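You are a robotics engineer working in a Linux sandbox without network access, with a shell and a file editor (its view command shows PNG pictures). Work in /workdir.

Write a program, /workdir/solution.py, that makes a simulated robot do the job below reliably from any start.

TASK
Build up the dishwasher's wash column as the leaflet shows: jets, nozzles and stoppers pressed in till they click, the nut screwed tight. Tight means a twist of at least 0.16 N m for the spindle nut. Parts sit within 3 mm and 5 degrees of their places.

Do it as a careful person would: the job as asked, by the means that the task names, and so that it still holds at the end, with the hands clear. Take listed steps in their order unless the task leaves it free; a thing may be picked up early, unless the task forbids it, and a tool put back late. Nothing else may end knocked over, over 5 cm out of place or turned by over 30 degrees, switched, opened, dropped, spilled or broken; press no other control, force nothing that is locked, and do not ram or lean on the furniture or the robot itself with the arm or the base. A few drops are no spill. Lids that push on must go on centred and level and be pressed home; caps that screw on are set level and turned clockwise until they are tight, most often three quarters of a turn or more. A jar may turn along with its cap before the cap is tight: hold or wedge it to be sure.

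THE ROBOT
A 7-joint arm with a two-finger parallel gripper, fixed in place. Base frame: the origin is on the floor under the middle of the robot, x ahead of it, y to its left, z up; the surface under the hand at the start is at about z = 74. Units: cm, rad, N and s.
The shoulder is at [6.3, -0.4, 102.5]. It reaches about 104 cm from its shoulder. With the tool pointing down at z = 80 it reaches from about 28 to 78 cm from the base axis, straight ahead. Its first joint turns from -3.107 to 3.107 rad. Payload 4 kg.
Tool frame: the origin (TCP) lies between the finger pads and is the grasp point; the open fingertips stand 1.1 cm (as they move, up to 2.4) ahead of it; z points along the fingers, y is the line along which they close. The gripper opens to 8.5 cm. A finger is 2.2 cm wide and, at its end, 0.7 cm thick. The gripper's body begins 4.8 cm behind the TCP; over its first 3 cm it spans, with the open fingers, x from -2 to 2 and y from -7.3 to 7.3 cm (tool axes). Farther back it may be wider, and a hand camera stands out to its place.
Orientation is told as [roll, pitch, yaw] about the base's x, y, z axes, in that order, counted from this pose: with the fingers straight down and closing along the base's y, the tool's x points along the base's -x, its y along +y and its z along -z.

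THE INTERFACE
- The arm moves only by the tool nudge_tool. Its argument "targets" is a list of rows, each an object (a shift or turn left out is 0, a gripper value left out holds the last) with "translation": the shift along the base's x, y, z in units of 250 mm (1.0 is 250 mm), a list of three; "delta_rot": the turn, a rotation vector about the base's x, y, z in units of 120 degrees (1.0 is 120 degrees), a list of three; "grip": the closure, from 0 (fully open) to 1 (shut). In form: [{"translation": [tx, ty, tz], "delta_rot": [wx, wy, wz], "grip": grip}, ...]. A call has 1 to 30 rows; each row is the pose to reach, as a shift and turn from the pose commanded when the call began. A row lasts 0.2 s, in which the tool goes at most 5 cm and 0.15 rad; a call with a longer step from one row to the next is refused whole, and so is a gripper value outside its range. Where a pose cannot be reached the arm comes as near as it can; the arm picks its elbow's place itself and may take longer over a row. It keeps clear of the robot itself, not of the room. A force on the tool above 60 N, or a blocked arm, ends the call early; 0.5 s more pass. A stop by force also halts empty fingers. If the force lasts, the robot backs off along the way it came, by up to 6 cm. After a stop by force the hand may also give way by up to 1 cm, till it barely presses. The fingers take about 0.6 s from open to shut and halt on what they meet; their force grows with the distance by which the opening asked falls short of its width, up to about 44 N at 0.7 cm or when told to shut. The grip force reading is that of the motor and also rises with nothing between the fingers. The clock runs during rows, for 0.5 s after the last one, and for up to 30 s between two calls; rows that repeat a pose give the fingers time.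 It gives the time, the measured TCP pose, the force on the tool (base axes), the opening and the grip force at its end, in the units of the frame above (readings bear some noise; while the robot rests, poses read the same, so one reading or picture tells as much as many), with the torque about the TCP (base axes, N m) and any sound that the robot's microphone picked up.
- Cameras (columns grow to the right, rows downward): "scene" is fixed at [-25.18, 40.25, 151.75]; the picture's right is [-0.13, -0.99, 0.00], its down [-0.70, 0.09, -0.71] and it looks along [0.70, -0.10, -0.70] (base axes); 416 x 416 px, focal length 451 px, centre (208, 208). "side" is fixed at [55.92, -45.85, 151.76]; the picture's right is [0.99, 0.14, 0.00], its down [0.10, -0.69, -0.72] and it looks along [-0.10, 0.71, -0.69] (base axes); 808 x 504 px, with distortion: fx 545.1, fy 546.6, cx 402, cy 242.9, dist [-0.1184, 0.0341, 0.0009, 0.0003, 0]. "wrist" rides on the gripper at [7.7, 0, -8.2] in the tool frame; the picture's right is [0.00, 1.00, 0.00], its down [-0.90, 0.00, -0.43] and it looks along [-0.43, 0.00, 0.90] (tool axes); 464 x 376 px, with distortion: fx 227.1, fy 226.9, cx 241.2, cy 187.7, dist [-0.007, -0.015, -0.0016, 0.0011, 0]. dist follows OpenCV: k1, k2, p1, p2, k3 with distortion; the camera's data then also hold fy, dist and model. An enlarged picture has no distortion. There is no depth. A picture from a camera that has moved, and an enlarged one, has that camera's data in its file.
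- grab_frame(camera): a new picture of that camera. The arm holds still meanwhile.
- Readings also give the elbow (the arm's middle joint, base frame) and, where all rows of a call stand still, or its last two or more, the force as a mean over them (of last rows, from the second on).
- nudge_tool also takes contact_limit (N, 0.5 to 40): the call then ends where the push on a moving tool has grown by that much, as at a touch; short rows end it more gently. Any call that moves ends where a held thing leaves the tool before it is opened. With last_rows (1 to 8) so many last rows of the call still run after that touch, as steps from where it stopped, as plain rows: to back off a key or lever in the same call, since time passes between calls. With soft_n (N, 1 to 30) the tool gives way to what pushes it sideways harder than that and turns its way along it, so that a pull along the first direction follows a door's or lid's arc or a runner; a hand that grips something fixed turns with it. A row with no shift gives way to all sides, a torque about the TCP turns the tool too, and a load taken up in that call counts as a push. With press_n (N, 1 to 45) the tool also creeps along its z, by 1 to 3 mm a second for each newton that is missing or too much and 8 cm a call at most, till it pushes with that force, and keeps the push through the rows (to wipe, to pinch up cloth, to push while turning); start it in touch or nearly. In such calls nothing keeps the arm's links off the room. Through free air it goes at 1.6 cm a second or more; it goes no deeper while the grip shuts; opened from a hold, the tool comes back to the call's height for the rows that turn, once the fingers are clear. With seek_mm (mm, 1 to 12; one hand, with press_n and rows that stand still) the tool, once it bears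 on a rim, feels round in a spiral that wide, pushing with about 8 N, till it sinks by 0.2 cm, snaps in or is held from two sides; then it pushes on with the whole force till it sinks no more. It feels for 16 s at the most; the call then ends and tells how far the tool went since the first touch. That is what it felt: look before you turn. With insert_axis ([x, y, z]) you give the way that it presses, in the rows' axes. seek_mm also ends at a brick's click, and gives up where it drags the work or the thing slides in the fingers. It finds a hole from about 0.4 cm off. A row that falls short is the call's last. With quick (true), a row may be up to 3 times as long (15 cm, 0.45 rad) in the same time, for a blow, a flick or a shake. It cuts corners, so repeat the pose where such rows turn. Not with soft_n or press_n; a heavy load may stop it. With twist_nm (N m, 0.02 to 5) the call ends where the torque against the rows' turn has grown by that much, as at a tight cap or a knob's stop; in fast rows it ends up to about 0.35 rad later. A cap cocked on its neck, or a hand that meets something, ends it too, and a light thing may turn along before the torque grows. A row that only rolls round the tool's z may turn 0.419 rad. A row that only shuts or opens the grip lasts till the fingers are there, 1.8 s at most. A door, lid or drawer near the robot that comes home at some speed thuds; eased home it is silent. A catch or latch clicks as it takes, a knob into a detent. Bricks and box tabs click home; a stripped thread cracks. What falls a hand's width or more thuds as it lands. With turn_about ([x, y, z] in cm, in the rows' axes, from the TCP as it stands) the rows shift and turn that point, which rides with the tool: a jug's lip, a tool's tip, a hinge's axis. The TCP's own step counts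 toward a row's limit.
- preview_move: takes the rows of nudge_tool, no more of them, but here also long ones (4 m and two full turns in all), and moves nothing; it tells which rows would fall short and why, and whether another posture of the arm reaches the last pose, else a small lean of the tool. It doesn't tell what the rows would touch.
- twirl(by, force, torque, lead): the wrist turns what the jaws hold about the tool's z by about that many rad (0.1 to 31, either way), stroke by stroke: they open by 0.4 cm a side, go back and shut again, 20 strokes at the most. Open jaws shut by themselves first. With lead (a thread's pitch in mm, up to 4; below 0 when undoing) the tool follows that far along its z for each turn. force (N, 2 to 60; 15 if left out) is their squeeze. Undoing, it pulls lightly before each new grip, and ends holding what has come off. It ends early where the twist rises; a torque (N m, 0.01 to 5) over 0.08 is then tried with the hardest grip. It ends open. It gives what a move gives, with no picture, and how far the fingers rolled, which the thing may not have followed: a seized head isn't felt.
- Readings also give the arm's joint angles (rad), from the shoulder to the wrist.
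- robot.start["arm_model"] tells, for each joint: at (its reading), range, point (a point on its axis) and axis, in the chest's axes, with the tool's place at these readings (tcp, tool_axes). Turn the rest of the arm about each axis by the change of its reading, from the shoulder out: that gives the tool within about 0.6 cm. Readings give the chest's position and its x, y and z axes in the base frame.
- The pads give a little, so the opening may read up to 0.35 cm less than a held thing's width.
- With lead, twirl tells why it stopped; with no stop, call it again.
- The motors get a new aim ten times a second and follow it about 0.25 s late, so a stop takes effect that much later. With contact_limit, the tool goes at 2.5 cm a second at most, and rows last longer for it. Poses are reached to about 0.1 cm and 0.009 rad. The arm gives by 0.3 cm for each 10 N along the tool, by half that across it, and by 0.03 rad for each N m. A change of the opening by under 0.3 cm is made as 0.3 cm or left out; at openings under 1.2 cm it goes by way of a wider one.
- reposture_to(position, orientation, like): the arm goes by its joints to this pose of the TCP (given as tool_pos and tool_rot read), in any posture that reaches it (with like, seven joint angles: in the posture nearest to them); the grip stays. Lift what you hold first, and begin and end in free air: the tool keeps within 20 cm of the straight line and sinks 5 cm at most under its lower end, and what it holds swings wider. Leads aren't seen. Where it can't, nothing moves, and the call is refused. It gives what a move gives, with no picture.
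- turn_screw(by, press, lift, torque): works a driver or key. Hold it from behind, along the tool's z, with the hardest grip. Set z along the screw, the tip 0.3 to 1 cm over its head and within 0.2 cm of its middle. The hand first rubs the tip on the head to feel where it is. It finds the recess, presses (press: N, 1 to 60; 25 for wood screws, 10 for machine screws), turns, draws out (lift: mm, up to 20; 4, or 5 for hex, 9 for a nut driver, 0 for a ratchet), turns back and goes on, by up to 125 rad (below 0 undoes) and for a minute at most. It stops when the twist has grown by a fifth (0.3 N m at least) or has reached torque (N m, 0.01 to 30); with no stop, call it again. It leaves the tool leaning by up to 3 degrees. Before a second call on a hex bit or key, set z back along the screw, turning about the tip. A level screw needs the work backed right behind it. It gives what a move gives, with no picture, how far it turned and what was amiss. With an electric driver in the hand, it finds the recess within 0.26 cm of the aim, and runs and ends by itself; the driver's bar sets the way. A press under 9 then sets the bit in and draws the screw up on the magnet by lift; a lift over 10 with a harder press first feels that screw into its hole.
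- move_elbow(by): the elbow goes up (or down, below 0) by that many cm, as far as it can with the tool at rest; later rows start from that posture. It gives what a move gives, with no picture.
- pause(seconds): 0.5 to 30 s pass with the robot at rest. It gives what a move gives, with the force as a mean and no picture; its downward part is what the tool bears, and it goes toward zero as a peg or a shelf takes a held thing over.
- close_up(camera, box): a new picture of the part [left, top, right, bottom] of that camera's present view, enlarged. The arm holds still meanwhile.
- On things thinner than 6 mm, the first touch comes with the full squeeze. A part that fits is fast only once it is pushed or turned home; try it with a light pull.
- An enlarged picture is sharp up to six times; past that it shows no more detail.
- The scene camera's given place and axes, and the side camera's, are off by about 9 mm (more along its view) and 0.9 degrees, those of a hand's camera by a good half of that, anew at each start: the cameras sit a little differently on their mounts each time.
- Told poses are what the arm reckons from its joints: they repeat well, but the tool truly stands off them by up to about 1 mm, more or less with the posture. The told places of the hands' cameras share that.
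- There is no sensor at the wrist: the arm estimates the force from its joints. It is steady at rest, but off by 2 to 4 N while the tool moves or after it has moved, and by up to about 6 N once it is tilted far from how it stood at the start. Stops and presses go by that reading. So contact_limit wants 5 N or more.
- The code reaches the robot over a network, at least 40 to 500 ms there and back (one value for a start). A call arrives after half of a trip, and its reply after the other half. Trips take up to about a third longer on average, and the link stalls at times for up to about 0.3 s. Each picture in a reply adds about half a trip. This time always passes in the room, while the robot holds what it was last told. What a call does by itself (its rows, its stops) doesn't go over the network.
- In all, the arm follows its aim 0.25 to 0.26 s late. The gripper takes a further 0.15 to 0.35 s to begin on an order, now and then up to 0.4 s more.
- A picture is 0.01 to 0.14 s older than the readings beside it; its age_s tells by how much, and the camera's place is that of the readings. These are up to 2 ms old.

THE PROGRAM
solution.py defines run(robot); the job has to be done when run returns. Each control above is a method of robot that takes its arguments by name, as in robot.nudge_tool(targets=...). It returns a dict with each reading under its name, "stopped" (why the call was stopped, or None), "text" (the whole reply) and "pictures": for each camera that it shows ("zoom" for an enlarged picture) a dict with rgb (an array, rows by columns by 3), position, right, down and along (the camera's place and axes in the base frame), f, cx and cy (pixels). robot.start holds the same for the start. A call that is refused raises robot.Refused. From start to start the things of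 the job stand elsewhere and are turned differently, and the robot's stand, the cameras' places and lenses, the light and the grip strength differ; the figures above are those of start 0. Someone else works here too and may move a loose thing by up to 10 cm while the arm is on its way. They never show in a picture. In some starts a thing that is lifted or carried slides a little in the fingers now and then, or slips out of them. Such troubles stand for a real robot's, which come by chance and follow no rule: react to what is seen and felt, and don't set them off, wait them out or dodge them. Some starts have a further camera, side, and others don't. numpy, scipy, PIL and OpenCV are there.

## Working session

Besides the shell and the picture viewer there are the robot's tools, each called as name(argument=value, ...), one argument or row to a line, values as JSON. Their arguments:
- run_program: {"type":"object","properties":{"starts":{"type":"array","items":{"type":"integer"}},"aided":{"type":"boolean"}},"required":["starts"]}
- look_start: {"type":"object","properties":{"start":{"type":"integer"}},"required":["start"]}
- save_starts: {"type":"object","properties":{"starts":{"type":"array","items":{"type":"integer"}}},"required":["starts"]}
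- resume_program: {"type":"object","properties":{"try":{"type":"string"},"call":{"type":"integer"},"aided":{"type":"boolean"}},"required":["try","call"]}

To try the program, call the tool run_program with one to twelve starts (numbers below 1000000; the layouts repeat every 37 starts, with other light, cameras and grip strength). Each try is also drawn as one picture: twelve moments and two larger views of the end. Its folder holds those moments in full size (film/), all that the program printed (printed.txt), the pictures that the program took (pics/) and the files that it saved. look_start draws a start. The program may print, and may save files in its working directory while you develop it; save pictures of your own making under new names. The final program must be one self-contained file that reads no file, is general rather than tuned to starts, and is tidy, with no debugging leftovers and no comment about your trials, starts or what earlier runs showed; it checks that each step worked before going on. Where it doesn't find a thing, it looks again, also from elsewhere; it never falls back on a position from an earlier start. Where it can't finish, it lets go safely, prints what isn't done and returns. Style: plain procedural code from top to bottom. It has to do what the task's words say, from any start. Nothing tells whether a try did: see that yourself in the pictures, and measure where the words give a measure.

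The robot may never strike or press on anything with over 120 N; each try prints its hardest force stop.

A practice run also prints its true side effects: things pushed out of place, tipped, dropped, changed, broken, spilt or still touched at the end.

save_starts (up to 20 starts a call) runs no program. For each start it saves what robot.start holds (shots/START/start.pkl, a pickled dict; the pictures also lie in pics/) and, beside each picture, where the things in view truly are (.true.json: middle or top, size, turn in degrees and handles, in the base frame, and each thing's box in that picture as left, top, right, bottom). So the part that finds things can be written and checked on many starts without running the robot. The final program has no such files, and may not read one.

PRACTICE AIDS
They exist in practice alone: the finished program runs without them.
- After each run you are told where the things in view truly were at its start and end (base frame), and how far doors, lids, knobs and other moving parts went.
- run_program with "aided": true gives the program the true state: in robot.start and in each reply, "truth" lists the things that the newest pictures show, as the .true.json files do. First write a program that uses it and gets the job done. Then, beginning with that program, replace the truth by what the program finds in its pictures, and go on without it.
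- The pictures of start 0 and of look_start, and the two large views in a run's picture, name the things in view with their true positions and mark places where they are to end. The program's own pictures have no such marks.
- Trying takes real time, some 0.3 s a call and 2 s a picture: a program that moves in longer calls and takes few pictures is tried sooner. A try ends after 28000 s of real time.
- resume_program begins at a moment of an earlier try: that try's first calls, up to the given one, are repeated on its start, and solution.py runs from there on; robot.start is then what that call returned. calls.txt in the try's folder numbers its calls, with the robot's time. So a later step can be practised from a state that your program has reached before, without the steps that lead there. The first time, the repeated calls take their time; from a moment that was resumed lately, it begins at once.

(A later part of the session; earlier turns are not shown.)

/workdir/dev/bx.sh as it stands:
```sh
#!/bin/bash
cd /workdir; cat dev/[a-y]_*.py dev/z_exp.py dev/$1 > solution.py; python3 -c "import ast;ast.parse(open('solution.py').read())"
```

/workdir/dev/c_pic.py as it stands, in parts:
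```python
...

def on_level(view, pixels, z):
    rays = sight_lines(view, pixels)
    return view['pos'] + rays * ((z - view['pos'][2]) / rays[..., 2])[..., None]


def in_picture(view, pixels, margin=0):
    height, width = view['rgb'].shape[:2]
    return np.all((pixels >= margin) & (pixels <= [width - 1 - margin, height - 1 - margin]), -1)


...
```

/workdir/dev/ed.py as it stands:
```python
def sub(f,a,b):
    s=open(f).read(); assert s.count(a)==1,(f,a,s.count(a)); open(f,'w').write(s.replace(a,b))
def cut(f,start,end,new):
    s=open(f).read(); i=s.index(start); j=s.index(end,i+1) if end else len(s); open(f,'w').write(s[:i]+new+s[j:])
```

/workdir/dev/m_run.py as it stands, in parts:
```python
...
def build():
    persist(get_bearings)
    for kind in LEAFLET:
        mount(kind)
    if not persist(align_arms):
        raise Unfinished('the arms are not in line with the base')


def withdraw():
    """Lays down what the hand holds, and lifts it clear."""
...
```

resume_program(
  try="046_start62",
  call=228,
)

```text
start 62: the program ran to its end; ended at 595 s after 111 calls; force stops 0; side effects: none; picture: runs/054_start62/film.png
truly, at the start (base frame, cm): wash column middle [45.4, -23.3, 81.1], turned 93.0 degrees; filter cup middle [63.2, -4.3, 76.1], turned 33.0 degrees; filter cup middle [59.5, -41.5, 76.1], turned -90.0 degrees; drain bung middle [58.3, -50.9, 76.2], turned 179.0 degrees; slip ring middle [36.5, -4.5, 74.8], turned -90.0 degrees; slip ring middle [37.1, -43.3, 74.8], turned -127.0 degrees; spacer bush middle [48.4, -5.5, 75.2], turned 13.0 degrees; wash arm middle [52.4, 7.4, 76.5], turned 179.0 degrees; rinse arm middle [48.5, -55.0, 76.2], turned 0.0 degrees; wash jet middle [38.8, 14.3, 74.8], turned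 160.0 degrees; wash jet middle [41.8, -0.6, 75.2], turned 54.0 degrees; wash jet middle [53.6, 10.7, 75.2], turned -86.0 degrees; wash jet middle [45.9, 20.5, 74.8], turned 154.0 degrees; arm stopper middle [50.2, -1.0, 75.4], turned 162.0 degrees; arm stopper middle [54.8, 20.3, 75.0], turned -114.0 degrees; rinse nozzle middle [32.7, -48.9, 75.1], turned 81.0 degrees
truly, at the end (base frame, cm): wash column middle [45.4, -23.3, 81.1], turned 93.0 degrees; filter cup middle [44.6, -29.5, 76.5], turned -174.0 degrees; filter cup middle [43.8, -17.1, 76.5], turned -79.0 degrees; drain bung middle [50.1, -23.0, 76.6], turned 74.0 degrees; slip ring middle [36.5, -4.5, 74.8], turned -90.0 degrees; slip ring middle [37.1, -43.3, 74.8], turned -127.0 degrees; spacer bush middle [48.4, -5.5, 75.2], turned 13.0 degrees; wash arm middle [52.4, 7.4, 76.5], turned 179.0 degrees; rinse arm middle [48.5, -55.0, 76.2], turned 0.0 degrees; wash jet middle [38.8, 14.3, 74.8], turned 160.0 degrees; wash jet middle [41.8, -0.6, 75.2], turned 54.0 degrees; wash jet middle [53.6, 10.7, 75.2], turned -86.0 degrees; wash jet middle [45.9, 20.5, 74.8], turned 154.0 degrees; arm stopper middle [50.2, -1.0, 75.4], turned 162.0 degrees; arm stopper middle [54.8, 20.3, 75.0], turned -114.0 degrees; rinse nozzle middle [32.7, -48.9, 75.1], turned 107.0 degrees
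```

```bash
cd /workdir/dev; cut -c1-220 ../runs/054_start62/out.txt
```

```text
  398 233 cocked (array([ 44.8 , -29.59,  77.59]), array([ 0.16, -0.55,  0.82]))
  398 233 MOUNT cup
  398 233   > search
  398 233   plan cup seat [ 59.53 -41.44  76.13] tilt 0 lean 0 -0 head -22 w 4.30 5.70 cost 0.15 0.17 short 0.16 
  405 235     fit refit_loose cup share 0.62 d [ 0.05 -0.07  0.05] turn [-0. -0. -0.] #4
  414 241     held d [ 0.01  0.   -0.01] y -0.01 -0 [0.52, 0.52] #5
  416 242    taken w 4.22 held [0.02 0.   4.26] lean -1 [0.55, 0.52, 0.52] #5
  416 242   seat [ 6.2  1.2 -2.2] lean -1 head -22 short 0.14
  423 246     held d [ 0.01  0.   -0.01] y -0.01 -0 [0.55, 0.55] #6
  430 250    fed h 0.19 sag 0.00 
  434 254     fit sits cup share 0.62 d [-0.01  0.    0.07] turn [-1.  1. -0.] #7
  434 254     fit sits cup share 0.47 d [0.01 0.05 0.01] turn [-1.  1.  0.] #7
  434 254     fit sits cup share 0.33 d [ 0.15 -0.1  -0.56] turn [-3. -3. -0.] #7
  434 254     fit sits cup share 0.42 d [ 0.12 -0.12 -0.4 ] turn [-0.  1.  0.] #7
  434 254    sits True
  434 254 MOUNT cup
  434 254   > search
  434 254   plan cup PARK [ 44.8  -29.59  77.59] tilt 35 lean -10 25 head -36 w 4.30 5.70 cost 0.15 0.30 short  
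  440 257     fit refit_loose cup share 0.45 d [-0.06  0.04  0.02] turn [-0. -0. -4.] #9
  440 257 !! SETBACK in take the cup is not where it was [ 45.02 -30.33  83.1 ] w 5.68 [-0.525, 0.778, 0.346, 1.478, -0.365, 1.105, -0.3] #10
  440 257   > regain
  442 258   > search_near
  449 264   identify cup [ 40.46 -31.4   76.02] share 0.12 [ 40.59 -31.5   76.08] [-0.01  0.    1.  ] #12
  458 268   identify cup [ 40.66 -31.4   76.47] share 0.22 [ 41.13 -32.17  77.62] [ 0.07 -0.04  1.  ] #14
  466 272   identify cup [ 40.46 -29.4   76.47] share 0.15 [ 40.76 -31.54  76.92] [-0.01  0.22  0.98] #16
  479 278   identify cup [ 55.06 -33.8   76.02] share 0.06 [ 54.77 -33.78  75.28] [0.09 0.06 0.99] #19
  488 282   identify cup [ 40.66 -31.4   76.02] share 0.24 [ 40.8  -32.09  77.07] [ 0.3  -0.23  0.93] #21
  497 286   identify cup [ 40.66 -31.2   76.47] share 0.16 [ 40.54 -31.13  76.61] [ 0.3  -0.25  0.92] #23
  505 290   identify cup [ 51.06 -34.6   76.47] share 0.12 [ 51.34 -35.11  75.78] [0.02 0.   1.  ] #25
  514 294   identify cup [ 44.8  -29.59  77.59] share 0.47 [ 44.8  -30.05  77.55] [ 0.03 -0.08  1.  ] #27
  522 298 cocked (array([ 44.68, -29.53,  77.56]), array([ 0.04, -0.55,  0.83]))
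  522 298   > search
  522 298   plan cup PARK [ 44.68 -29.53  77.56] tilt 34 lean -5 29 head -48 w 4.30 5.70 cost 0.11 0.44 short  
  530 300     fit refit_loose cup share 0.88 d [ 0.04  0.   -0.05] turn [ 0. -0. -1.] #30
  538 305    taken w 4.25 held [-1.31  0.    3.55] lean 29 [0.56, 0.55, 0.55] #30
  538 305   > park
  559 317   identify cup [56.01 -3.99 76.24] share 0.79 [56.04 -3.97 76.12] [-0. -0.  1.] #32
  559 317   > search
  559 317   plan cup seat [56.04 -3.97 76.12] tilt 0 lean 0 0 head -25 w 4.30 5.70 cost 0.11 0.04 short 0.15 
  565 319     fit refit_loose cup share 0.65 d [0.05 0.   0.06] turn [ 0. -0. -0.] #33
  574 325     held d [ 0.03  0.   -0.05] y 0.01 -0 [0.51, 0.49] #34
  576 326    taken w 4.11 held [0.01 0.   4.21] lean 0 [0.53, 0.51, 0.49] #34
  576 326   seat [-6.2  1.2 -2.2] lean 0 head -29 short 0.19
  582 330     held d [-0.01  0.    0.02] y 0.00 -1 [0.19, 0.12] #35
  589 333    fed h 0.22 sag 0.00 
  593 337     fit sits cup share 0.77 d [ 0.02 -0.   -0.02] turn [-0.  0.  0.] #36
  593 337     fit sits cup share 0.77 d [ 0.02 -0.01 -0.02] turn [-0.  0.  0.] #36
  593 337     fit sits cup share 0.27 d [ 0.   -0.07 -0.22] turn [-1.  1. -0.] #36
  593 337     fit sits cup share 0.43 d [ 0.05 -0.15 -0.58] turn [-2.  0.  0.] #36
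  593 337    sits True
  593 337 DONE
```

```bash
cd /workdir/dev; cat > unused.py <<'E'
import ast,glob,re,collections
src=''.join(open(f).read() for f in sorted(glob.glob('[a-y]_*.py')))
tree=ast.parse(src)
loads=collections.Counter(n.id for n in ast.walk(tree) if isinstance(n,ast.Name) and isinstance(n.ctx,ast.Load))
for n in tree.body:
    if isinstance(n,(ast.FunctionDef,ast.ClassDef)) and not loads[n.name]: print('unused',n.name)
    if isinstance(n,ast.Assign):
        for t in ast.walk(n.targets[0]):
            if isinstance(t,ast.Name) and not loads[t.id]: print('unused',t.id)
for f in ast.walk(tree):
    if isinstance(f,ast.FunctionDef):
        l={n.id for n in ast.walk(f) if isinstance(n,ast.Name) and isinstance(n.ctx,ast.Load)}
        s={n.id for n in ast.walk(f) if isinstance(n,ast.Name) and isinstance(n.ctx,ast.Store)}|{a.arg for a in f.args.args}
        if s-l-{'_'}: print(f.name,s-l-{'_'})
import builtins
defined={n.id for n in ast.walk(tree) if isinstance(n,ast.Name) and isinstance(n.ctx,ast.Store)}|{n.name for n in ast.walk(tree) if isinstance(n,(ast.FunctionDef,ast.ClassDef,ast.ExceptHandler))}|{n.arg for n in ast.walk(tree) if isinstance(n,ast.arg)}|set(dir(builtins))|{'np','cv2','least_squares','Rotation'}
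print('undefined',set(loads)-defined)
print(len(src.splitlines()),'lines; longest',max(map(len,src.splitlines())))
E
python3 - <<'E'
from ed import *
cut('c_pic.py',"def on_level","def in_picture","")
E
python3 unused.py; cat > p8.py <<'E'
def experiment(robot):
    build()
    withdraw()
E
./bx.sh p8.py
```

```text
stereo_points {'layer'}
undefined set()
2027 lines; longest 167
```

run_program(
  starts=[72,99,70,59,63,65,66,67,68,69,71,73],
)

```text
start 72: the program ran to its end; ended at 957 s after 688 calls; force stops 0; side effects: none; picture: runs/055_start72/film.png
truly, at the start (base frame, cm): wash column middle [53.9, 26.9, 81.1], turned -38.0 degrees; filter cup middle [45.4, 45.6, 76.1], turned 11.0 degrees; filter cup middle [75.0, 23.4, 76.1], turned -45.0 degrees; drain bung middle [75.9, 9.3, 76.2], turned 79.0 degrees; slip ring middle [32.4, 34.6, 74.8], turned 167.0 degrees; slip ring middle [58.7, 7.1, 74.8], turned -45.0 degrees; spacer bush middle [43.8, 36.1, 74.8], turned 129.0 degrees; wash arm middle [31.4, 51.3, 76.5], turned 45.0 degrees; rinse arm middle [79.7, 4.8, 75.9], turned -135.0 degrees; wash jet middle [22.8, 33.4, 74.8], turned -125.0 degrees; wash jet middle [29.4, 43.4, 75.2], turned -20.0 degrees; wash jet middle [37.4, 53.8, 75.2], turned 103.0 degrees; wash jet middle [30.2, 64.3, 74.8], turned -71.0 degrees; arm stopper middle [25.2, 58.2, 75.0], turned -29.0 degrees; arm stopper middle [43.0, 56.8, 75.4], turned -161.0 degrees; rinse nozzle middle [71.9, 4.7, 75.1], turned -152.0 degrees
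truly, at the end (base frame, cm): wash column middle [53.9, 26.9, 81.1], turned -38.0 degrees; filter cup middle [59.4, 23.9, 76.5], turned -76.0 degrees; filter cup middle [49.8, 31.7, 76.5], turned -79.0 degrees; drain bung middle [51.0, 23.1, 76.6], turned -160.0 degrees; slip ring middle [32.4, 34.6, 74.8], turned 167.0 degrees; slip ring middle [54.0, 26.9, 79.4], turned -26.0 degrees; spacer bush middle [54.0, 26.9, 83.2], turned 28.0 degrees; wash arm middle [53.9, 26.9, 81.1], turned 22.0 degrees; rinse arm middle [79.9, 5.0, 75.8], turned -135.0 degrees; wash jet middle [58.8, 28.8, 81.7], turned -69.0 degrees; wash jet middle [63.2, 30.6, 81.7], turned -85.0 degrees; wash jet middle [44.7, 23.2, 81.7], turned 99.0 degrees; wash jet middle [49.1, 25.0, 81.7], turned -130.0 degrees; arm stopper middle [40.5, 21.5, 81.7], turned 88.0 degrees; arm stopper middle [67.4, 32.2, 81.7], turned 144.0 degrees; rinse nozzle middle [71.9, 4.7, 75.1], turned -152.0 degrees
  949 686 ENDED Unfinished('the rinse arm lies where the hand cannot take it')

start 99: the program ran to its end; ended at 1437 s after 870 calls; force stops 0; side effects: none; picture: runs/055_start99/film.png
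truly, at the start (base frame, cm): wash column middle [45.4, -23.3, 81.1], turned 93.0 degrees; filter cup middle [63.2, -4.3, 76.1], turned 33.0 degrees; filter cup middle [59.5, -41.5, 76.1], turned -90.0 degrees; drain bung middle [58.3, -50.9, 76.2], turned 179.0 degrees; slip ring middle [36.5, -4.5, 74.8], turned -90.0 degrees; slip ring middle [37.1, -43.3, 74.8], turned -127.0 degrees; spacer bush middle [48.4, -5.5, 75.2], turned 13.0 degrees; wash arm middle [52.4, 7.4, 76.5], turned 179.0 degrees; rinse arm middle [48.5, -55.0, 76.2], turned 0.0 degrees; wash jet middle [38.8, 14.3, 74.8], turned 160.0 degrees; wash jet middle [41.8, -0.6, 75.2], turned 54.0 degrees; wash jet middle [53.6, 10.7, 75.2], turned -86.0 degrees; wash jet middle [45.9, 20.5, 74.8], turned 154.0 degrees; arm stopper middle [50.2, -1.0, 75.4], turned 162.0 degrees; arm stopper middle [54.8, 20.3, 75.0], turned -114.0 degrees; rinse nozzle middle [32.7, -48.9, 75.1], turned 81.0 degrees
truly, at the end (base frame, cm): wash column middle [45.4, -23.3, 81.1], turned 93.0 degrees; filter cup middle [44.6, -29.5, 76.5], turned -19.0 degrees; filter cup middle [43.8, -17.1, 76.5], turned -61.0 degrees; drain bung middle [50.1, -22.9, 76.6], turned 118.0 degrees; slip ring middle [45.4, -23.3, 86.4], turned -33.0 degrees; slip ring middle [45.4, -23.3, 79.4], turned -83.0 degrees; spacer bush middle [45.4, -23.3, 83.2], turned -95.0 degrees; wash arm middle [45.4, -23.3, 81.1], turned 94.0 degrees; rinse arm middle [45.4, -23.3, 85.0], turned -177.0 degrees; wash jet middle [45.1, -18.2, 81.7], turned 18.0 degrees; wash jet middle [44.8, -13.4, 81.7], turned 19.0 degrees; wash jet middle [45.7, -28.5, 81.7], turned -80.0 degrees; wash jet middle [46.0, -33.3, 81.7], turned -178.0 degrees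; arm stopper middle [44.5, -8.9, 81.7], turned 54.0 degrees; arm stopper middle [46.3, -37.8, 81.7], turned 64.0 degrees; rinse nozzle middle [38.9, -23.7, 85.6], turned -83.0 degrees

start 70: the program ran to its end; ended at 1654 s after 935 calls; force stops 0; side effects: none; picture: runs/055_start70/film.png
truly, at the start (base frame, cm): wash column middle [49.0, -24.4, 81.1], turned -85.0 degrees; filter cup middle [57.8, -4.7, 76.1], turned -18.0 degrees; filter cup middle [62.8, -43.1, 76.1], turned -108.0 degrees; drain bung middle [56.2, -50.8, 76.2], turned 110.0 degrees; slip ring middle [36.5, -4.5, 74.8], turned -90.0 degrees; slip ring middle [34.9, -41.5, 74.8], turned -13.0 degrees; spacer bush middle [47.4, -7.4, 75.2], turned 100.0 degrees; wash arm middle [48.5, 9.0, 76.5], turned 0.0 degrees; rinse arm middle [48.5, -55.0, 76.2], turned 0.0 degrees; wash jet middle [37.4, -0.5, 75.2], turned 12.0 degrees; wash jet middle [30.0, -0.4, 74.8], turned 138.0 degrees; wash jet middle [59.2, 18.7, 74.8], turned -88.0 degrees; wash jet middle [46.8, -1.2, 75.2], turned -134.0 degrees; arm stopper middle [51.5, 15.7, 75.0], turned 147.0 degrees; arm stopper middle [61.0, 2.0, 75.6], turned -90.0 degrees; rinse nozzle middle [38.6, -43.3, 75.1], turned 17.0 degrees
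truly, at the end (base frame, cm): wash column middle [49.0, -24.4, 81.1], turned -85.0 degrees; filter cup middle [50.7, -30.4, 76.5], turned -100.0 degrees; filter cup middle [49.7, -18.0, 76.5], turned 127.0 degrees; drain bung middle [44.4, -24.8, 76.6], turned -176.0 degrees; slip ring middle [49.0, -24.3, 86.4], turned -67.0 degrees; slip ring middle [49.0, -24.4, 79.4], turned -36.0 degrees; spacer bush middle [49.0, -24.4, 83.2], turned -78.0 degrees; wash arm middle [49.0, -24.4, 81.1], turned -85.0 degrees; rinse arm middle [49.0, -24.3, 85.0], turned -175.0 degrees; wash jet middle [48.2, -14.4, 81.7], turned -177.0 degrees; wash jet middle [48.5, -19.2, 81.7], turned 174.0 degrees; wash jet middle [49.8, -34.3, 81.7], turned 159.0 degrees; wash jet middle [49.4, -29.5, 81.7], turned -140.0 degrees; arm stopper middle [50.1, -38.8, 81.7], turned -19.0 degrees; arm stopper middle [47.8, -9.9, 81.7], turned -134.0 degrees; rinse nozzle middle [55.5, -23.8, 85.5], turned 130.0 degrees

start 59: the program ran to its end; ended at 1574 s after 879 calls; force stops 0; side effects: none; picture: runs/055_start59/film.png
truly, at the start (base frame, cm): wash column middle [53.2, 33.8, 81.1], turned 8.0 degrees; filter cup middle [47.3, 52.2, 76.1], turned 102.0 degrees; filter cup middle [75.0, 30.4, 76.1], turned -45.0 degrees; drain bung middle [76.9, 23.4, 76.2], turned -101.0 degrees; slip ring middle [30.4, 40.4, 74.8], turned 62.0 degrees; slip ring middle [64.2, 14.7, 74.8], turned -132.0 degrees; spacer bush middle [42.7, 47.0, 75.2], turned 5.0 degrees; wash arm middle [31.5, 58.3, 76.5], turned 45.0 degrees; rinse arm middle [76.7, 13.1, 76.2], turned 45.0 degrees; wash jet middle [24.0, 38.2, 74.8], turned -112.0 degrees; wash jet middle [32.1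, 44.9, 75.2], turned -97.0 degrees; wash jet middle [26.4, 63.7, 74.8], turned 75.0 degrees; wash jet middle [49.6, 57.6, 75.2], turned 102.0 degrees; arm stopper middle [32.3, 52.8, 75.4], turned 101.0 degrees; arm stopper middle [37.8, 49.6, 75.4], turned 29.0 degrees; rinse nozzle middle [77.2, 6.0, 74.7], turned 169.0 degrees
truly, at the end (base frame, cm): wash column middle [53.2, 33.8, 81.1], turned 8.0 degrees; filter cup middle [59.1, 35.9, 76.5], turned 152.0 degrees; filter cup middle [47.0, 34.1, 76.5], turned -170.0 degrees; drain bung middle [53.9, 29.2, 76.6], turned -24.0 degrees; slip ring middle [53.2, 33.8, 86.4], turned 99.0 degrees; slip ring middle [53.2, 33.8, 79.4], turned 127.0 degrees; spacer bush middle [53.2, 33.9, 83.2], turned -123.0 degrees; wash arm middle [53.1, 33.8, 81.1], turned 8.0 degrees; rinse arm middle [53.2, 33.8, 85.0], turned 98.0 degrees; wash jet middle [58.3, 34.5, 81.7], turned 11.0 degrees; wash jet middle [48.0, 33.1, 81.7], turned -62.0 degrees; wash jet middle [43.2, 32.5, 81.7], turned 58.0 degrees; wash jet middle [63.0, 35.2, 81.7], turned -42.0 degrees; arm stopper middle [67.5, 35.8, 81.7], turned 145.0 degrees; arm stopper middle [38.8, 31.8, 81.7], turned 136.0 degrees; rinse nozzle middle [52.4, 40.3, 85.6], turned 165.0 degrees

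start 63: the program ran to its end; ended at 1879 s after 921 calls; force stops 0; side effects: none; picture: runs/055_start63/film.png
truly, at the start (base frame, cm): wash column middle [55.7, 24.6, 81.1], turned -120.0 degrees; filter cup middle [51.5, 42.6, 76.1], turned -75.0 degrees; filter cup middle [73.4, 16.3, 76.1], turned 83.0 degrees; drain bung middle [80.5, 9.4, 76.2], turned 82.0 degrees; slip ring middle [36.1, 29.7, 74.8], turned -45.0 degrees; slip ring middle [67.4, 6.0, 74.8], turned 87.0 degrees; spacer bush middle [43.8, 37.5, 75.2], turned -45.0 degrees; wash arm middle [35.0, 47.7, 76.5], turned 45.0 degrees; rinse arm middle [80.3, 2.5, 76.2], turned 45.0 degrees; wash jet middle [26.0, 29.3, 74.8], turned 167.0 degrees; wash jet middle [30.8, 30.3, 75.2], turned 54.0 degrees; wash jet middle [42.5, 41.7, 75.2], turned 95.0 degrees; wash jet middle [35.7, 55.7, 75.0], turned 150.0 degrees; arm stopper middle [42.1, 48.5, 75.4], turned 28.0 degrees; arm stopper middle [39.5, 59.9, 75.1], turned -128.0 degrees; rinse nozzle middle [86.0, -8.4, 74.7], turned -18.0 degrees
truly, at the end (base frame, cm): wash column middle [55.7, 24.6, 81.1], turned -120.0 degrees; filter cup middle [59.8, 29.4, 76.5], turned 168.0 degrees; filter cup middle [53.6, 18.6, 76.5], turned 143.0 degrees; drain bung middle [51.6, 27.0, 76.6], turned 33.0 degrees; slip ring middle [55.7, 24.6, 86.4], turned -138.0 degrees; slip ring middle [55.7, 24.6, 79.4], turned 37.0 degrees; spacer bush middle [55.7, 24.5, 83.2], turned 28.0 degrees; wash arm middle [55.7, 24.6, 81.1], turned 60.0 degrees; rinse arm middle [55.7, 24.6, 85.0], turned -30.0 degrees; wash jet middle [58.3, 29.1, 81.7], turned 147.0 degrees; wash jet middle [50.7, 16.0, 81.7], turned 15.0 degrees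; wash jet middle [60.7, 33.3, 81.7], turned 168.0 degrees; wash jet middle [53.1, 20.1, 81.7], turned 160.0 degrees; arm stopper middle [48.5, 12.1, 81.7], turned -86.0 degrees; arm stopper middle [63.0, 37.2, 81.7], turned -23.0 degrees; rinse nozzle middle [66.9, 18.0, 85.5], turned -135.0 degrees

start 65: the program ran to its end; ended at 1756 s after 929 calls; force stops 0; side effects: none; picture: runs/055_start65/film.png
truly, at the start (base frame, cm): wash column middle [43.2, -23.0, 81.1], turned 177.0 degrees; filter cup middle [58.5, -6.0, 76.1], turned 40.0 degrees; filter cup middle [57.7, -41.2, 76.1], turned -74.0 degrees; drain bung middle [58.4, -48.3, 76.2], turned 151.0 degrees; slip ring middle [36.5, -4.5, 74.8], turned -90.0 degrees; slip ring middle [40.0, -41.3, 74.8], turned -152.0 degrees; spacer bush middle [43.4, -10.4, 74.8], turned 179.0 degrees; wash arm middle [48.5, 9.0, 76.5], turned 0.0 degrees; rinse arm middle [57.6, -54.6, 76.1], turned 173.0 degrees; wash jet middle [42.3, -2.2, 75.2], turned -166.0 degrees; wash jet middle [34.2, 4.7, 75.2], turned -8.0 degrees; wash jet middle [49.7, 14.0, 74.8], turned 37.0 degrees; wash jet middle [46.6, 5.0, 75.2], turned -86.0 degrees; arm stopper middle [56.0, 2.0, 75.6], turned -90.0 degrees; arm stopper middle [47.8, -3.4, 75.4], turned 174.0 degrees; rinse nozzle middle [37.3, -62.7, 74.7], turned 97.0 degrees
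truly, at the end (base frame, cm): wash column middle [43.2, -23.0, 81.1], turned 177.0 degrees; filter cup middle [49.3, -24.5, 76.5], turned -79.0 degrees; filter cup middle [36.9, -23.8, 76.5], turned -142.0 degrees; drain bung middle [43.5, -18.2, 76.6], turned 93.0 degrees; slip ring middle [43.1, -23.0, 86.4], turned -165.0 degrees; slip ring middle [43.2, -22.9, 79.4], turned 113.0 degrees; spacer bush middle [43.2, -22.9, 83.2], turned 87.0 degrees; wash arm middle [43.2, -22.9, 81.1], turned -4.0 degrees; rinse arm middle [43.1, -23.0, 85.0], turned -93.0 degrees; wash jet middle [53.2, -23.6, 81.7], turned 82.0 degrees; wash jet middle [38.0, -22.6, 81.7], turned -93.0 degrees; wash jet middle [48.4, -23.3, 81.7], turned -118.0 degrees; wash jet middle [33.2, -22.3, 81.7], turned -112.0 degrees; arm stopper middle [57.7, -23.9, 81.7], turned -159.0 degrees; arm stopper middle [28.7, -22.0, 81.7], turned -157.0 degrees; rinse nozzle middle [42.8, -29.4, 85.5], turned -165.0 degrees

start 66: the program ran to its end; ended at 1763 s after 1045 calls; force stops 0; side effects: none; picture: runs/055_start66/film.png
truly, at the start (base frame, cm): wash column middle [45.0, -12.3, 81.1], turned 31.0 degrees; filter cup middle [56.5, 6.0, 76.1], turned -10.0 degrees; filter cup middle [59.5, -31.5, 76.1], turned -90.0 degrees; drain bung middle [58.3, -37.5, 76.2], turned 81.0 degrees; slip ring middle [36.5, 5.5, 74.8], turned -90.0 degrees; slip ring middle [33.3, -31.1, 74.8], turned -20.0 degrees; spacer bush middle [42.3, 6.9, 75.2], turned 91.0 degrees; wash arm middle [48.5, 19.0, 76.5], turned 0.0 degrees; rinse arm middle [48.5, -45.0, 76.2], turned 0.0 degrees; wash jet middle [33.3, 12.9, 75.2], turned 79.0 degrees; wash jet middle [42.3, 25.8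, 74.8], turned 108.0 degrees; wash jet middle [51.5, 14.0, 75.2], turned -83.0 degrees; wash jet middle [49.1, 31.3, 74.8], turned 144.0 degrees; arm stopper middle [58.1, 15.7, 75.4], turned -4.0 degrees; arm stopper middle [58.1, 28.7, 75.0], turned 10.0 degrees; rinse nozzle middle [42.5, -52.4, 74.7], turned -138.0 degrees
truly, at the end (base frame, cm): wash column middle [45.0, -12.3, 81.1], turned 31.0 degrees; filter cup middle [39.1, -14.5, 76.5], turned 88.0 degrees; filter cup middle [49.6, -7.9, 76.5], turned -3.0 degrees; drain bung middle [47.4, -16.4, 76.6], turned -8.0 degrees; slip ring middle [45.0, -12.3, 86.4], turned -39.0 degrees; slip ring middle [45.1, -12.3, 79.4], turned -42.0 degrees; spacer bush middle [45.0, -12.3, 83.2], turned 55.0 degrees; wash arm middle [45.1, -12.3, 81.1], turned 31.0 degrees; rinse arm middle [45.1, -12.3, 85.0], turned 121.0 degrees; wash jet middle [49.5, -9.6, 81.7], turned -96.0 degrees; wash jet middle [40.6, -15.0, 81.7], turned -41.0 degrees; wash jet middle [36.5, -17.5, 81.7], turned -40.0 degrees; wash jet middle [53.6, -7.1, 81.7], turned 110.0 degrees; arm stopper middle [32.7, -19.9, 81.7], turned -35.0 degrees; arm stopper middle [57.4, -4.7, 81.7], turned -163.0 degrees; rinse nozzle middle [41.7, -6.7, 85.5], turned -4.0 degrees

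start 67: the program ran to its end; ended at 1504 s after 899 calls; force stops 0; side effects: none; picture: runs/055_start67/film.png
truly, at the start (base frame, cm): wash column middle [48.9, 36.8, 81.1], turned -40.0 degrees; filter cup middle [42.8, 68.1, 75.7], turned 158.0 degrees; filter cup middle [63.6, 29.7, 76.1], turned 11.0 degrees; drain bung middle [70.7, 27.4, 76.2], turned 127.0 degrees; slip ring middle [30.6, 49.4, 74.8], turned -76.0 degrees; slip ring middle [67.5, 1.7, 74.4], turned 172.0 degrees; spacer bush middle [38.5, 30.3, 74.8], turned 108.0 degrees; wash arm middle [24.4, 58.3, 76.5], turned 45.0 degrees; rinse arm middle [69.0, 14.2, 76.2], turned 45.0 degrees; wash jet middle [18.6, 46.7, 75.2], turned -97.0 degrees; wash jet middle [16.5, 37.0, 74.8], turned -59.0 degrees; wash jet middle [22.4, 72.8, 74.8], turned -18.0 degrees; wash jet middle [19.1, 61.0, 74.8], turned 157.0 degrees; arm stopper middle [24.9, 68.5, 75.0], turned -170.0 degrees; arm stopper middle [31.9, 60.8, 75.4], turned -134.0 degrees; rinse nozzle middle [54.4, 16.5, 75.1], turned 112.0 degrees
truly, at the end (base frame, cm): wash column middle [48.9, 36.8, 81.1], turned -40.0 degrees; filter cup middle [44.8, 41.7, 76.5], turned 63.0 degrees; filter cup middle [54.4, 33.8, 76.5], turned 0.0 degrees; drain bung middle [45.8, 33.1, 76.6], turned 152.0 degrees; slip ring middle [48.9, 36.8, 86.4], turned -2.0 degrees; slip ring middle [48.9, 36.8, 79.4], turned 136.0 degrees; spacer bush middle [48.9, 36.8, 83.2], turned 48.0 degrees; wash arm middle [48.9, 36.8, 81.1], turned -40.0 degrees; rinse arm middle [48.9, 36.8, 85.0], turned -130.0 degrees; wash jet middle [52.9, 33.4, 81.7], turned -123.0 degrees; wash jet middle [56.6, 30.3, 81.7], turned 50.0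 degrees; wash jet middle [41.3, 43.2, 81.7], turned -61.0 degrees; wash jet middle [45.0, 40.1, 81.7], turned -160.0 degrees; arm stopper middle [60.1, 27.5, 81.7], turned 10.0 degrees; arm stopper middle [37.8, 46.0, 81.7], turned 125.0 degrees; rinse nozzle middle [40.7, 26.8, 85.6], turned -62.0 degrees

start 68: the program ran to its end; ended at 1548 s after 915 calls; force stops 0; side effects: none; picture: runs/055_start68/film.png
truly, at the start (base frame, cm): wash column middle [49.1, 35.4, 81.1], turned 53.0 degrees; filter cup middle [39.2, 53.4, 76.1], turned 125.0 degrees; filter cup middle [68.9, 34.0, 76.1], turned -159.0 degrees; drain bung middle [68.6, 24.9, 76.2], turned -61.0 degrees; slip ring middle [25.7, 38.1, 74.8], turned -136.0 degrees; slip ring middle [51.6, 14.2, 74.8], turned -45.0 degrees; spacer bush middle [39.2, 44.6, 74.8], turned -82.0 degrees; wash arm middle [27.3, 61.2, 76.5], turned 40.0 degrees; rinse arm middle [69.6, 13.1, 76.2], turned 45.0 degrees; wash jet middle [10.6, 44.8, 74.8], turned -40.0 degrees; wash jet middle [8.0, 51.4, 74.8], turned 94.0 degrees; wash jet middle [27.6, 51.6, 75.7], turned -45.0 degrees; wash jet middle [22.0, 70.5, 74.8], turned -54.0 degrees; arm stopper middle [32.1, 53.4, 75.5], turned 165.0 degrees; arm stopper middle [18.5, 67.6, 75.0], turned 69.0 degrees; rinse nozzle middle [72.8, 1.6, 74.7], turned 117.0 degrees
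truly, at the end (base frame, cm): wash column middle [49.1, 35.4, 81.1], turned 53.0 degrees; filter cup middle [51.9, 41.0, 76.5], turned 177.0 degrees; filter cup middle [44.4, 31.1, 76.5], turned -56.0 degrees; drain bung middle [52.9, 32.5, 76.6], turned 6.0 degrees; slip ring middle [49.1, 35.4, 86.4], turned 56.0 degrees; slip ring middle [49.1, 35.4, 79.4], turned -23.0 degrees; spacer bush middle [49.1, 35.4, 83.2], turned -146.0 degrees; wash arm middle [49.1, 35.3, 81.1], turned 53.0 degrees; rinse arm middle [49.1, 35.4, 85.0], turned -36.0 degrees; wash jet middle [55.1, 43.3, 81.7], turned -29.0 degrees; wash jet middle [52.2, 39.5, 81.7], turned -53.0 degrees; wash jet middle [43.1, 27.3, 81.7], turned 28.0 degrees; wash jet middle [46.0, 31.2, 81.7], turned -22.0 degrees; arm stopper middle [57.8, 46.9, 81.7], turned 100.0 degrees; arm stopper middle [40.4, 23.7, 81.7], turned 117.0 degrees; rinse nozzle middle [54.4, 31.6, 85.5], turned -126.0 degrees

start 69: the program ran to its end; ended at 1503 s after 858 calls; force stops 0; side effects: none; picture: runs/055_start69/film.png
truly, at the start (base frame, cm): wash column middle [41.2, 30.5, 81.1], turned 111.0 degrees; filter cup middle [41.3, 54.8, 76.1], turned -108.0 degrees; filter cup middle [69.1, 31.7, 76.1], turned 102.0 degrees; drain bung middle [67.3, 24.6, 76.2], turned -152.0 degrees; slip ring middle [25.4, 40.3, 74.8], turned -45.0 degrees; slip ring middle [51.1, 10.8, 74.8], turned 69.0 degrees; spacer bush middle [31.3, 45.6, 75.2], turned 121.0 degrees; wash arm middle [22.4, 56.4, 76.5], turned 37.0 degrees; rinse arm middle [69.6, 13.1, 76.2], turned 45.0 degrees; wash jet middle [26.7, 46.7, 75.2], turned -83.0 degrees; wash jet middle [23.5, 43.6, 75.2], turned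 47.0 degrees; wash jet middle [27.6, 51.6, 75.7], turned -45.0 degrees; wash jet middle [36.1, 56.1, 75.2], turned -161.0 degrees; arm stopper middle [18.4, 69.2, 75.0], turned -4.0 degrees; arm stopper middle [38.2, 62.2, 75.6], turned -45.0 degrees; rinse nozzle middle [57.4, 3.3, 75.1], turned 149.0 degrees
truly, at the end (base frame, cm): wash column middle [41.2, 30.5, 81.1], turned 111.0 degrees; filter cup middle [37.9, 35.8, 76.5], turned -166.0 degrees; filter cup middle [42.3, 24.4, 76.5], turned -111.0 degrees; drain bung middle [45.7, 32.2, 76.6], turned -38.0 degrees; slip ring middle [41.2, 30.5, 79.4], turned 10.0 degrees; slip ring middle [41.2, 30.5, 86.4], turned 73.0 degrees; spacer bush middle [41.2, 30.5, 83.2], turned 73.0 degrees; wash arm middle [41.2, 30.4, 81.1], turned 111.0 degrees; rinse arm middle [41.2, 30.5, 85.0], turned 21.0 degrees; wash jet middle [44.7, 21.1, 81.7], turned 28.0 degrees; wash jet middle [43.0, 25.6, 81.7], turned -20.0 degrees; wash jet middle [39.4, 35.3, 81.7], turned -119.0 degrees; wash jet middle [37.7, 39.8, 81.7], turned -157.0 degrees; arm stopper middle [36.1, 44.0, 81.7], turned -162.0 degrees; arm stopper middle [46.3, 16.9, 81.7], turned 141.0 degrees; rinse nozzle middle [53.3, 35.2, 85.5], turned -113.0 degrees

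start 71: the program ran to its end; ended at 1848 s after 920 calls; force stops 0; side effects: none; picture: runs/055_start71/film.png
truly, at the start (base frame, cm): wash column middle [45.3, 30.5, 81.1], turned 58.0 degrees; filter cup middle [45.5, 50.9, 76.1], turned -99.0 degrees; filter cup middle [66.4, 24.7, 76.1], turned 102.0 degrees; drain bung middle [73.3, 19.1, 76.2], turned -66.0 degrees; slip ring middle [26.8, 34.4, 74.8], turned 44.0 degrees; slip ring middle [55.2, 10.6, 74.8], turned -45.0 degrees; spacer bush middle [33.9, 40.7, 75.2], turned -129.0 degrees; wash arm middle [31.0, 62.6, 76.4], turned -136.0 degrees; rinse arm middle [74.5, 12.1, 76.2], turned 43.0 degrees; wash jet middle [11.7, 48.6, 74.8], turned -91.0 degrees; wash jet middle [23.4, 47.5, 75.2], turned 97.0 degrees; wash jet middle [31.1, 48.1, 75.7], turned -45.0 degrees; wash jet middle [31.2, 52.4, 75.2], turned 72.0 degrees; arm stopper middle [38.1, 59.1, 75.4], turned 147.0 degrees; arm stopper middle [41.7, 58.7, 75.6], turned -45.0 degrees; rinse nozzle middle [64.4, -0.7, 75.1], turned -145.0 degrees
truly, at the end (base frame, cm): wash column middle [45.3, 30.5, 81.1], turned 58.0 degrees; filter cup middle [41.1, 25.8, 76.5], turned -57.0 degrees; filter cup middle [47.5, 36.4, 76.5], turned 20.0 degrees; drain bung middle [49.3, 28.1, 76.6], turned 66.0 degrees; slip ring middle [45.3, 30.5, 86.4], turned -21.0 degrees; slip ring middle [45.3, 30.5, 79.4], turned -97.0 degrees; spacer bush middle [45.3, 30.5, 83.2], turned 176.0 degrees; wash arm middle [45.3, 30.5, 81.1], turned -121.0 degrees; rinse arm middle [45.4, 30.6, 85.0], turned -32.0 degrees; wash jet middle [50.5, 39.1, 81.7], turned 147.0 degrees; wash jet middle [40.1, 22.0, 81.7], turned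 125.0 degrees; wash jet middle [48.0, 35.0, 81.7], turned -115.0 degrees; wash jet middle [42.6, 26.1, 81.7], turned -167.0 degrees; arm stopper middle [52.9, 42.9, 81.7], turned 48.0 degrees; arm stopper middle [37.7, 18.2, 81.7], turned -32.0 degrees; rinse nozzle middle [56.4, 23.8, 85.6], turned -170.0 degrees

start 73: the program ran to its end; ended at 1333 s after 809 calls; force stops 0; side effects: none; picture: runs/055_start73/film.png
truly, at the start (base frame, cm): wash column middle [42.9, -6.5, 81.1], turned -175.0 degrees; filter cup middle [61.0, 11.8, 76.1], turned 54.0 degrees; filter cup middle [70.1, -33.0, 75.7], turned 170.0 degrees; drain bung middle [56.8, -32.6, 76.2], turned -168.0 degrees; slip ring middle [37.9, 11.8, 74.8], turned -106.0 degrees; slip ring middle [35.1, -27.6, 74.8], turned -160.0 degrees; spacer bush middle [43.3, 4.5, 74.8], turned -37.0 degrees; wash arm middle [48.5, 24.0, 76.5], turned 0.0 degrees; rinse arm middle [48.5, -40.0, 76.2], turned 0.0 degrees; wash jet middle [33.5, 17.4, 75.2], turned 30.0 degrees; wash jet middle [34.8, 29.2, 74.8], turned 50.0 degrees; wash jet middle [49.6, 34.3, 74.8], turned 26.0 degrees; wash jet middle [62.8, 18.6, 75.2], turned -93.0 degrees; arm stopper middle [57.6, 29.1, 75.0], turned 39.0 degrees; arm stopper middle [46.1, 35.0, 75.0], turned -150.0 degrees; rinse nozzle middle [41.9, -29.8, 75.1], turned 49.0 degrees
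truly, at the end (base frame, cm): wash column middle [42.9, -6.5, 81.1], turned -175.0 degrees; filter cup middle [49.2, -7.2, 76.5], turned -40.0 degrees; filter cup middle [36.9, -8.3, 76.5], turned -132.0 degrees; drain bung middle [42.5, -1.9, 76.6], turned 156.0 degrees; slip ring middle [37.9, 11.8, 74.8], turned -106.0 degrees; slip ring middle [43.0, -6.5, 79.4], turned -149.0 degrees; spacer bush middle [43.3, 4.5, 74.8], turned -37.0 degrees; wash arm middle [43.0, -6.5, 81.1], turned 7.0 degrees; rinse arm middle [48.5, -40.0, 76.2], turned 0.0 degrees; wash jet middle [37.8, -7.1, 81.7], turned -114.0 degrees; wash jet middle [44.9, 22.9, 75.2], turned -59.0 degrees; wash jet middle [48.1, -5.9, 81.7], turned 118.0 degrees; wash jet middle [52.9, -5.3, 81.7], turned 84.0 degrees; arm stopper middle [57.4, -4.8, 81.7], turned 6.0 degrees; arm stopper middle [28.6, -8.1, 81.7], turned -83.0 degrees; rinse nozzle middle [42.2, -29.5, 75.1], turned 47.0 degrees
ows, **options)
  File "solution.py", line 2066, in g
    if after: after(r, *a, **k)
              ~~~~~^^^^^^^^^^^^
  File "solution.py", line 2077, in _act
    if state['calls'] > state.get('limit', 9999): state['limit'] = 99999; raise KeyError('too many calls')
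                                                                          ^^^^^^^^^^^^^^^^^^^^^^^^^^^^^^^^
KeyError: 'too many calls'
```

```bash
cd /workdir/dev; for d in ../runs/055*; do echo $d $(tail -1 $d/out.txt | cut -c1-100) $(grep -c SETBACK $d/out.txt) press $(grep -c "press True" $d/out.txt) $(grep -c "tight True" $d/out.txt); done; sed -n '/MOUNT rinse arm/,$p' ../runs/055_start72/out.txt | cut -c1-200
```

```text
../runs/055_start59 1574 877 DONE 2 press 10 1
../runs/055_start63 1878 919 DONE 6 press 10 1
../runs/055_start65 1755 927 DONE 2 press 10 1
../runs/055_start66 1763 1043 DONE 1 press 10 1
../runs/055_start67 1504 897 DONE 5 press 10 1
../runs/055_start68 1547 913 DONE 4 press 10 1
../runs/055_start69 1502 856 DONE 4 press 10 1
../runs/055_start70 1653 933 DONE 4 press 10 1
../runs/055_start71 1847 918 DONE 7 press 10 1
../runs/055_start72 949 686 ENDED Unfinished('the rinse arm lies where the hand cannot take it') 2 press 6 0
../runs/055_start73 0 press 5 0
../runs/055_start99 1436 868 DONE 2 press 10 1
  912 664 MOUNT rinse arm
  912 664   > search
  912 664   plan rinse arm PARK [79.83  4.72 75.99] tilt 40 lean -5 -5 head -137 w 2.46 3.86 cost 0.77 1.69 short  
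  922 670     fit refit_loose rinse arm share 0.91 d [ 0.03  0.02 -0.03] turn [ 0. -0. -0.] #183
  929 674    rise 0.00
  933 677 !! SETBACK in take the fingers missed the rinse arm [77.32  2.35 78.2 ] w 3.84 [0.072, 1.187, 0.225, 0.689, -0.284, 1.215, -2.262] #184
  933 677   > regain
  934 678   > search_near
  949 686   > search
  949 686   > TRIM
  949 686   > TRIM
  949 686   > TRIM
  949 686   > TRIM
  949 686 ENDED Unfinished('the rinse arm lies where the hand cannot take it')
```

```bash
cd /workdir/dev; n=$(grep -n MOUNT ../runs/055_start73/out.txt | tail -1 | cut -d: -f1); tail -n +$n ../runs/055_start73/out.txt | cut -c1-170 | head -130
```

```text
  921 546 MOUNT jet
  921 546   > search
  921 546   plan jet PARK [44.56 23.08 75.19] tilt 90 lean 0 0 head 20 w 1.60 3.00 cost 0.07 0.33 short  
  930 549     fit refit_loose jet share 0.92 d [-0.01 -0.02 -0.03] turn [-0.  0. -0.] #146
  937 553    rise 0.06
  942 557    taken w 1.60 held [-0.59  0.    1.61] lean 90 [0.91, 0.97, 0.97] #146
  942 557   > park
  958 569   identify jet [44.83 22.81 75.34] share 0.91 [44.85 22.73 75.18] [ 0.87  0.5  -0.  ] #148
  958 569   > search
  958 569   plan jet PARK [44.85 22.73 75.2 ] tilt 90 lean 0 0 head -0 w 1.60 3.00 cost 0.07 0.04 short  
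  965 572     fit refit_loose jet share 0.92 d [-0.    0.   -0.04] turn [-0.  0. -0.] #149
  971 575    rise 0.04
  978 581    taken w 1.56 held [-0.61  0.    1.63] lean 90 [0.91, 0.97, 0.97] #149
  978 581   > park
  993 592   identify jet [44.87 22.83 75.32] share 0.95 [44.87 22.83 75.21] [ 0.86  0.51 -0.  ] #151
  993 592   > search
  993 592   plan jet PARK [44.87 22.83 75.19] tilt 90 lean 0 0 head -0 w 1.60 3.00 cost 0.07 0.04 short  
 1000 595     fit refit_loose jet share 0.94 d [-0.03  0.   -0.06] turn [-0.  0.  0.] #152
 1007 599    rise 0.03
 1011 602    taken w 1.56 held [-0.57  0.    1.63] lean 90 [0.91, 0.97, 0.97] #152
 1011 602   > park
 1026 613   identify jet [44.76 22.83 75.31] share 0.95 [44.76 22.79 75.21] [0.86 0.51 0.  ] #154
 1026 613   > search
 1026 613   plan jet PARK [44.76 22.79 75.19] tilt 90 lean 0 0 head 0 w 1.60 3.00 cost 0.07 0.04 short  
 1033 616     fit refit_loose jet share 0.92 d [-0.02  0.01 -0.04] turn [-0.  0.  0.] #155
 1043 622    rise 0.04
 1047 625    taken w 1.56 held [-0.57  0.    1.61] lean 90 [0.91, 0.97, 0.97] #155
 1047 625   > park
 1062 636   identify jet [44.84 22.77 75.37] share 0.93 [44.84 22.76 75.23] [0.86 0.51 0.  ] #157
 1062 636   > search
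 1062 636   plan jet PARK [44.84 22.76 75.19] tilt 90 lean 0 0 head 0 w 1.60 3.00 cost 0.07 0.04 short  
 1069 639     fit refit_loose jet share 0.94 d [-0.03 -0.02 -0.05] turn [-0.  0. -0.] #158
 1075 642    rise 0.05
 1083 648    taken w 1.56 held [-0.62  0.    1.62] lean 90 [0.91, 0.97, 0.97] #158
 1083 648   > park
 1098 659   identify jet [44.75 22.75 75.29] share 0.92 [44.79 22.74 75.25] [0.86 0.51 0.01] #160
 1098 659   > search
 1098 659   plan jet PARK [44.79 22.74 75.2 ] tilt 90 lean 0 0 head 0 w 1.60 3.00 cost 0.07 0.05 short  
 1105 662     fit refit_loose jet share 0.93 d [-0.07 -0.01 -0.03] turn [-0.  0. -0.] #161
 1111 665    rise 0.05
 1115 668    taken w 1.56 held [-0.61  0.    1.6 ] lean 90 [0.91, 0.97, 0.97] #161
 1115 668   > park
 1130 679   identify jet [44.83 22.81 75.32] share 0.92 [44.86 22.83 75.22] [0.86 0.51 0.  ] #163
 1130 679   > search
 1130 679   plan jet PARK [44.86 22.83 75.19] tilt 90 lean 0 0 head 0 w 1.60 3.00 cost 0.07 0.04 short  
 1137 682     fit refit_loose jet share 0.89 d [-0.04 -0.   -0.03] turn [-0.  0. -0.] #164
 1144 686    rise 0.05
 1148 689    taken w 1.56 held [-0.55  0.    1.62] lean 90 [0.91, 0.97, 0.97] #164
 1148 689   > park
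 1163 700   identify jet [44.83 22.86 75.33] share 0.94 [44.85 22.86 75.24] [ 0.86  0.5  -0.  ] #166
 1163 700   > search
 1163 700   plan jet PARK [44.85 22.86 75.19] tilt 90 lean 0 0 head -0 w 1.60 3.00 cost 0.07 0.04 short  
 1170 703     fit refit_loose jet share 0.92 d [-0.02 -0.01 -0.04] turn [-0.  0.  0.] #167
 1180 709    rise 0.03
 1188 715    taken w 1.56 held [-0.57  0.    1.66] lean 90 [0.91, 0.97, 0.97] #167
 1188 715   > park
 1203 726   identify jet [44.79 22.76 75.31] share 0.92 [44.76 22.76 75.13] [ 0.86  0.51 -0.  ] #169
 1203 726   > search
 1203 726   plan jet PARK [44.76 22.76 75.2 ] tilt 90 lean 0 0 head -0 w 1.60 3.00 cost 0.07 0.04 short  
 1210 729     fit refit_loose jet share 0.93 d [-0.03 -0.   -0.02] turn [-0.  0. -0.] #170
 1216 732    rise 0.03
 1221 736    taken w 1.56 held [-0.55  0.    1.61] lean 90 [0.91, 0.97, 0.97] #170
 1221 736   > park
 1236 747   identify jet [44.83 22.82 75.35] share 0.92 [44.86 22.8  75.19] [ 0.86  0.51 -0.  ] #172
 1236 747   > search
 1236 747   plan jet PARK [44.86 22.8  75.19] tilt 90 lean 0 0 head 0 w 1.60 3.00 cost 0.07 0.04 short  
 1242 750     fit refit_loose jet share 0.93 d [-0.03  0.01 -0.04] turn [-0.  0. -0.] #173
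 1248 753    rise 0.05
 1252 756    taken w 1.56 held [-0.54  0.    1.6 ] lean 90 [0.91, 0.97, 0.97] #173
 1252 756   > park
 1268 767   identify jet [44.8  22.82 75.35] share 0.93 [44.83 22.8  75.22] [0.86 0.51 0.  ] #175
 1268 767   > search
 1268 767   plan jet PARK [44.83 22.8  75.19] tilt 90 lean 0 0 head 0 w 1.60 3.00 cost 0.07 0.04 short  
 1274 770     fit refit_loose jet share 0.95 d [-0.06  0.   -0.06] turn [-0.  0. -0.] #176
 1280 773    rise 0.06
 1288 779    taken w 1.56 held [-0.58  0.    1.62] lean 90 [0.91, 0.97, 0.97] #176
 1288 779   > park
 1304 790   identify jet [44.79 22.84 75.34] share 0.94 [44.79 22.84 75.21] [0.86 0.51 0.  ] #178
 1304 790   > search
 1304 790   plan jet PARK [44.79 22.84 75.19] tilt 90 lean 0 0 head 0 w 1.60 3.00 cost 0.07 0.04 short  
 1310 793     fit refit_loose jet share 0.93 d [-0.03 -0.01 -0.05] turn [-0.  0.  0.] #179
 1318 798    rise 0.07
 1322 801    taken w 1.56 held [-0.59  0.    1.6 ] lean 90 [0.91, 0.97, 0.97] #179
 1322 801   > park
 1332 807 ENDED Traceback (most recent call last):
  File "solution.py", line 2128, in run
    experiment(robot)
    ~~~~~~~~~~^^^^^^^
  File "solution.py", line 2153, in experiment
    build()
    ~~~~~^^
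  File "solution.py", line 1996, in build
    mount(kind)
    ~~~~~^^^^^^
  File "solution.py", line 2065, in g
    r = f(*a, **k)
  File "solution.py", line 1942, in mount
    park()
    ~~~~^^
  File "solution.py", line 2065, in g
    r = f(*a, **k)
  File "solution.py", line 1699, in park
    part = let_go()
  File "solution.py", line 1676, in let_go
    set_width(part['width'] + 0.9)
    ~~~~~~~~~^^^^^^^^^^^^^^^^^^^^^
  File "solution.py", line 453, in set_width
    return follow([state['aim']], width)
  File "solution.py", line 419, in follow
    reply = act('nudge_tool', targets=rows, **options)
  File "solution.py", line 2066, in g
    if after: after(r, *a, **k)
              ~~~~~^^^^^^^^^^^^
  File "solution.py", line 2077, in _act
    if state['calls'] > state.get('limit', 9999): state['limit'] = 99999; raise KeyError('too many calls')
                                                                          ^^^^^^^^^^^^^^^^^^^^^^^^^^^^^^^^
KeyError: 'too many calls'
```

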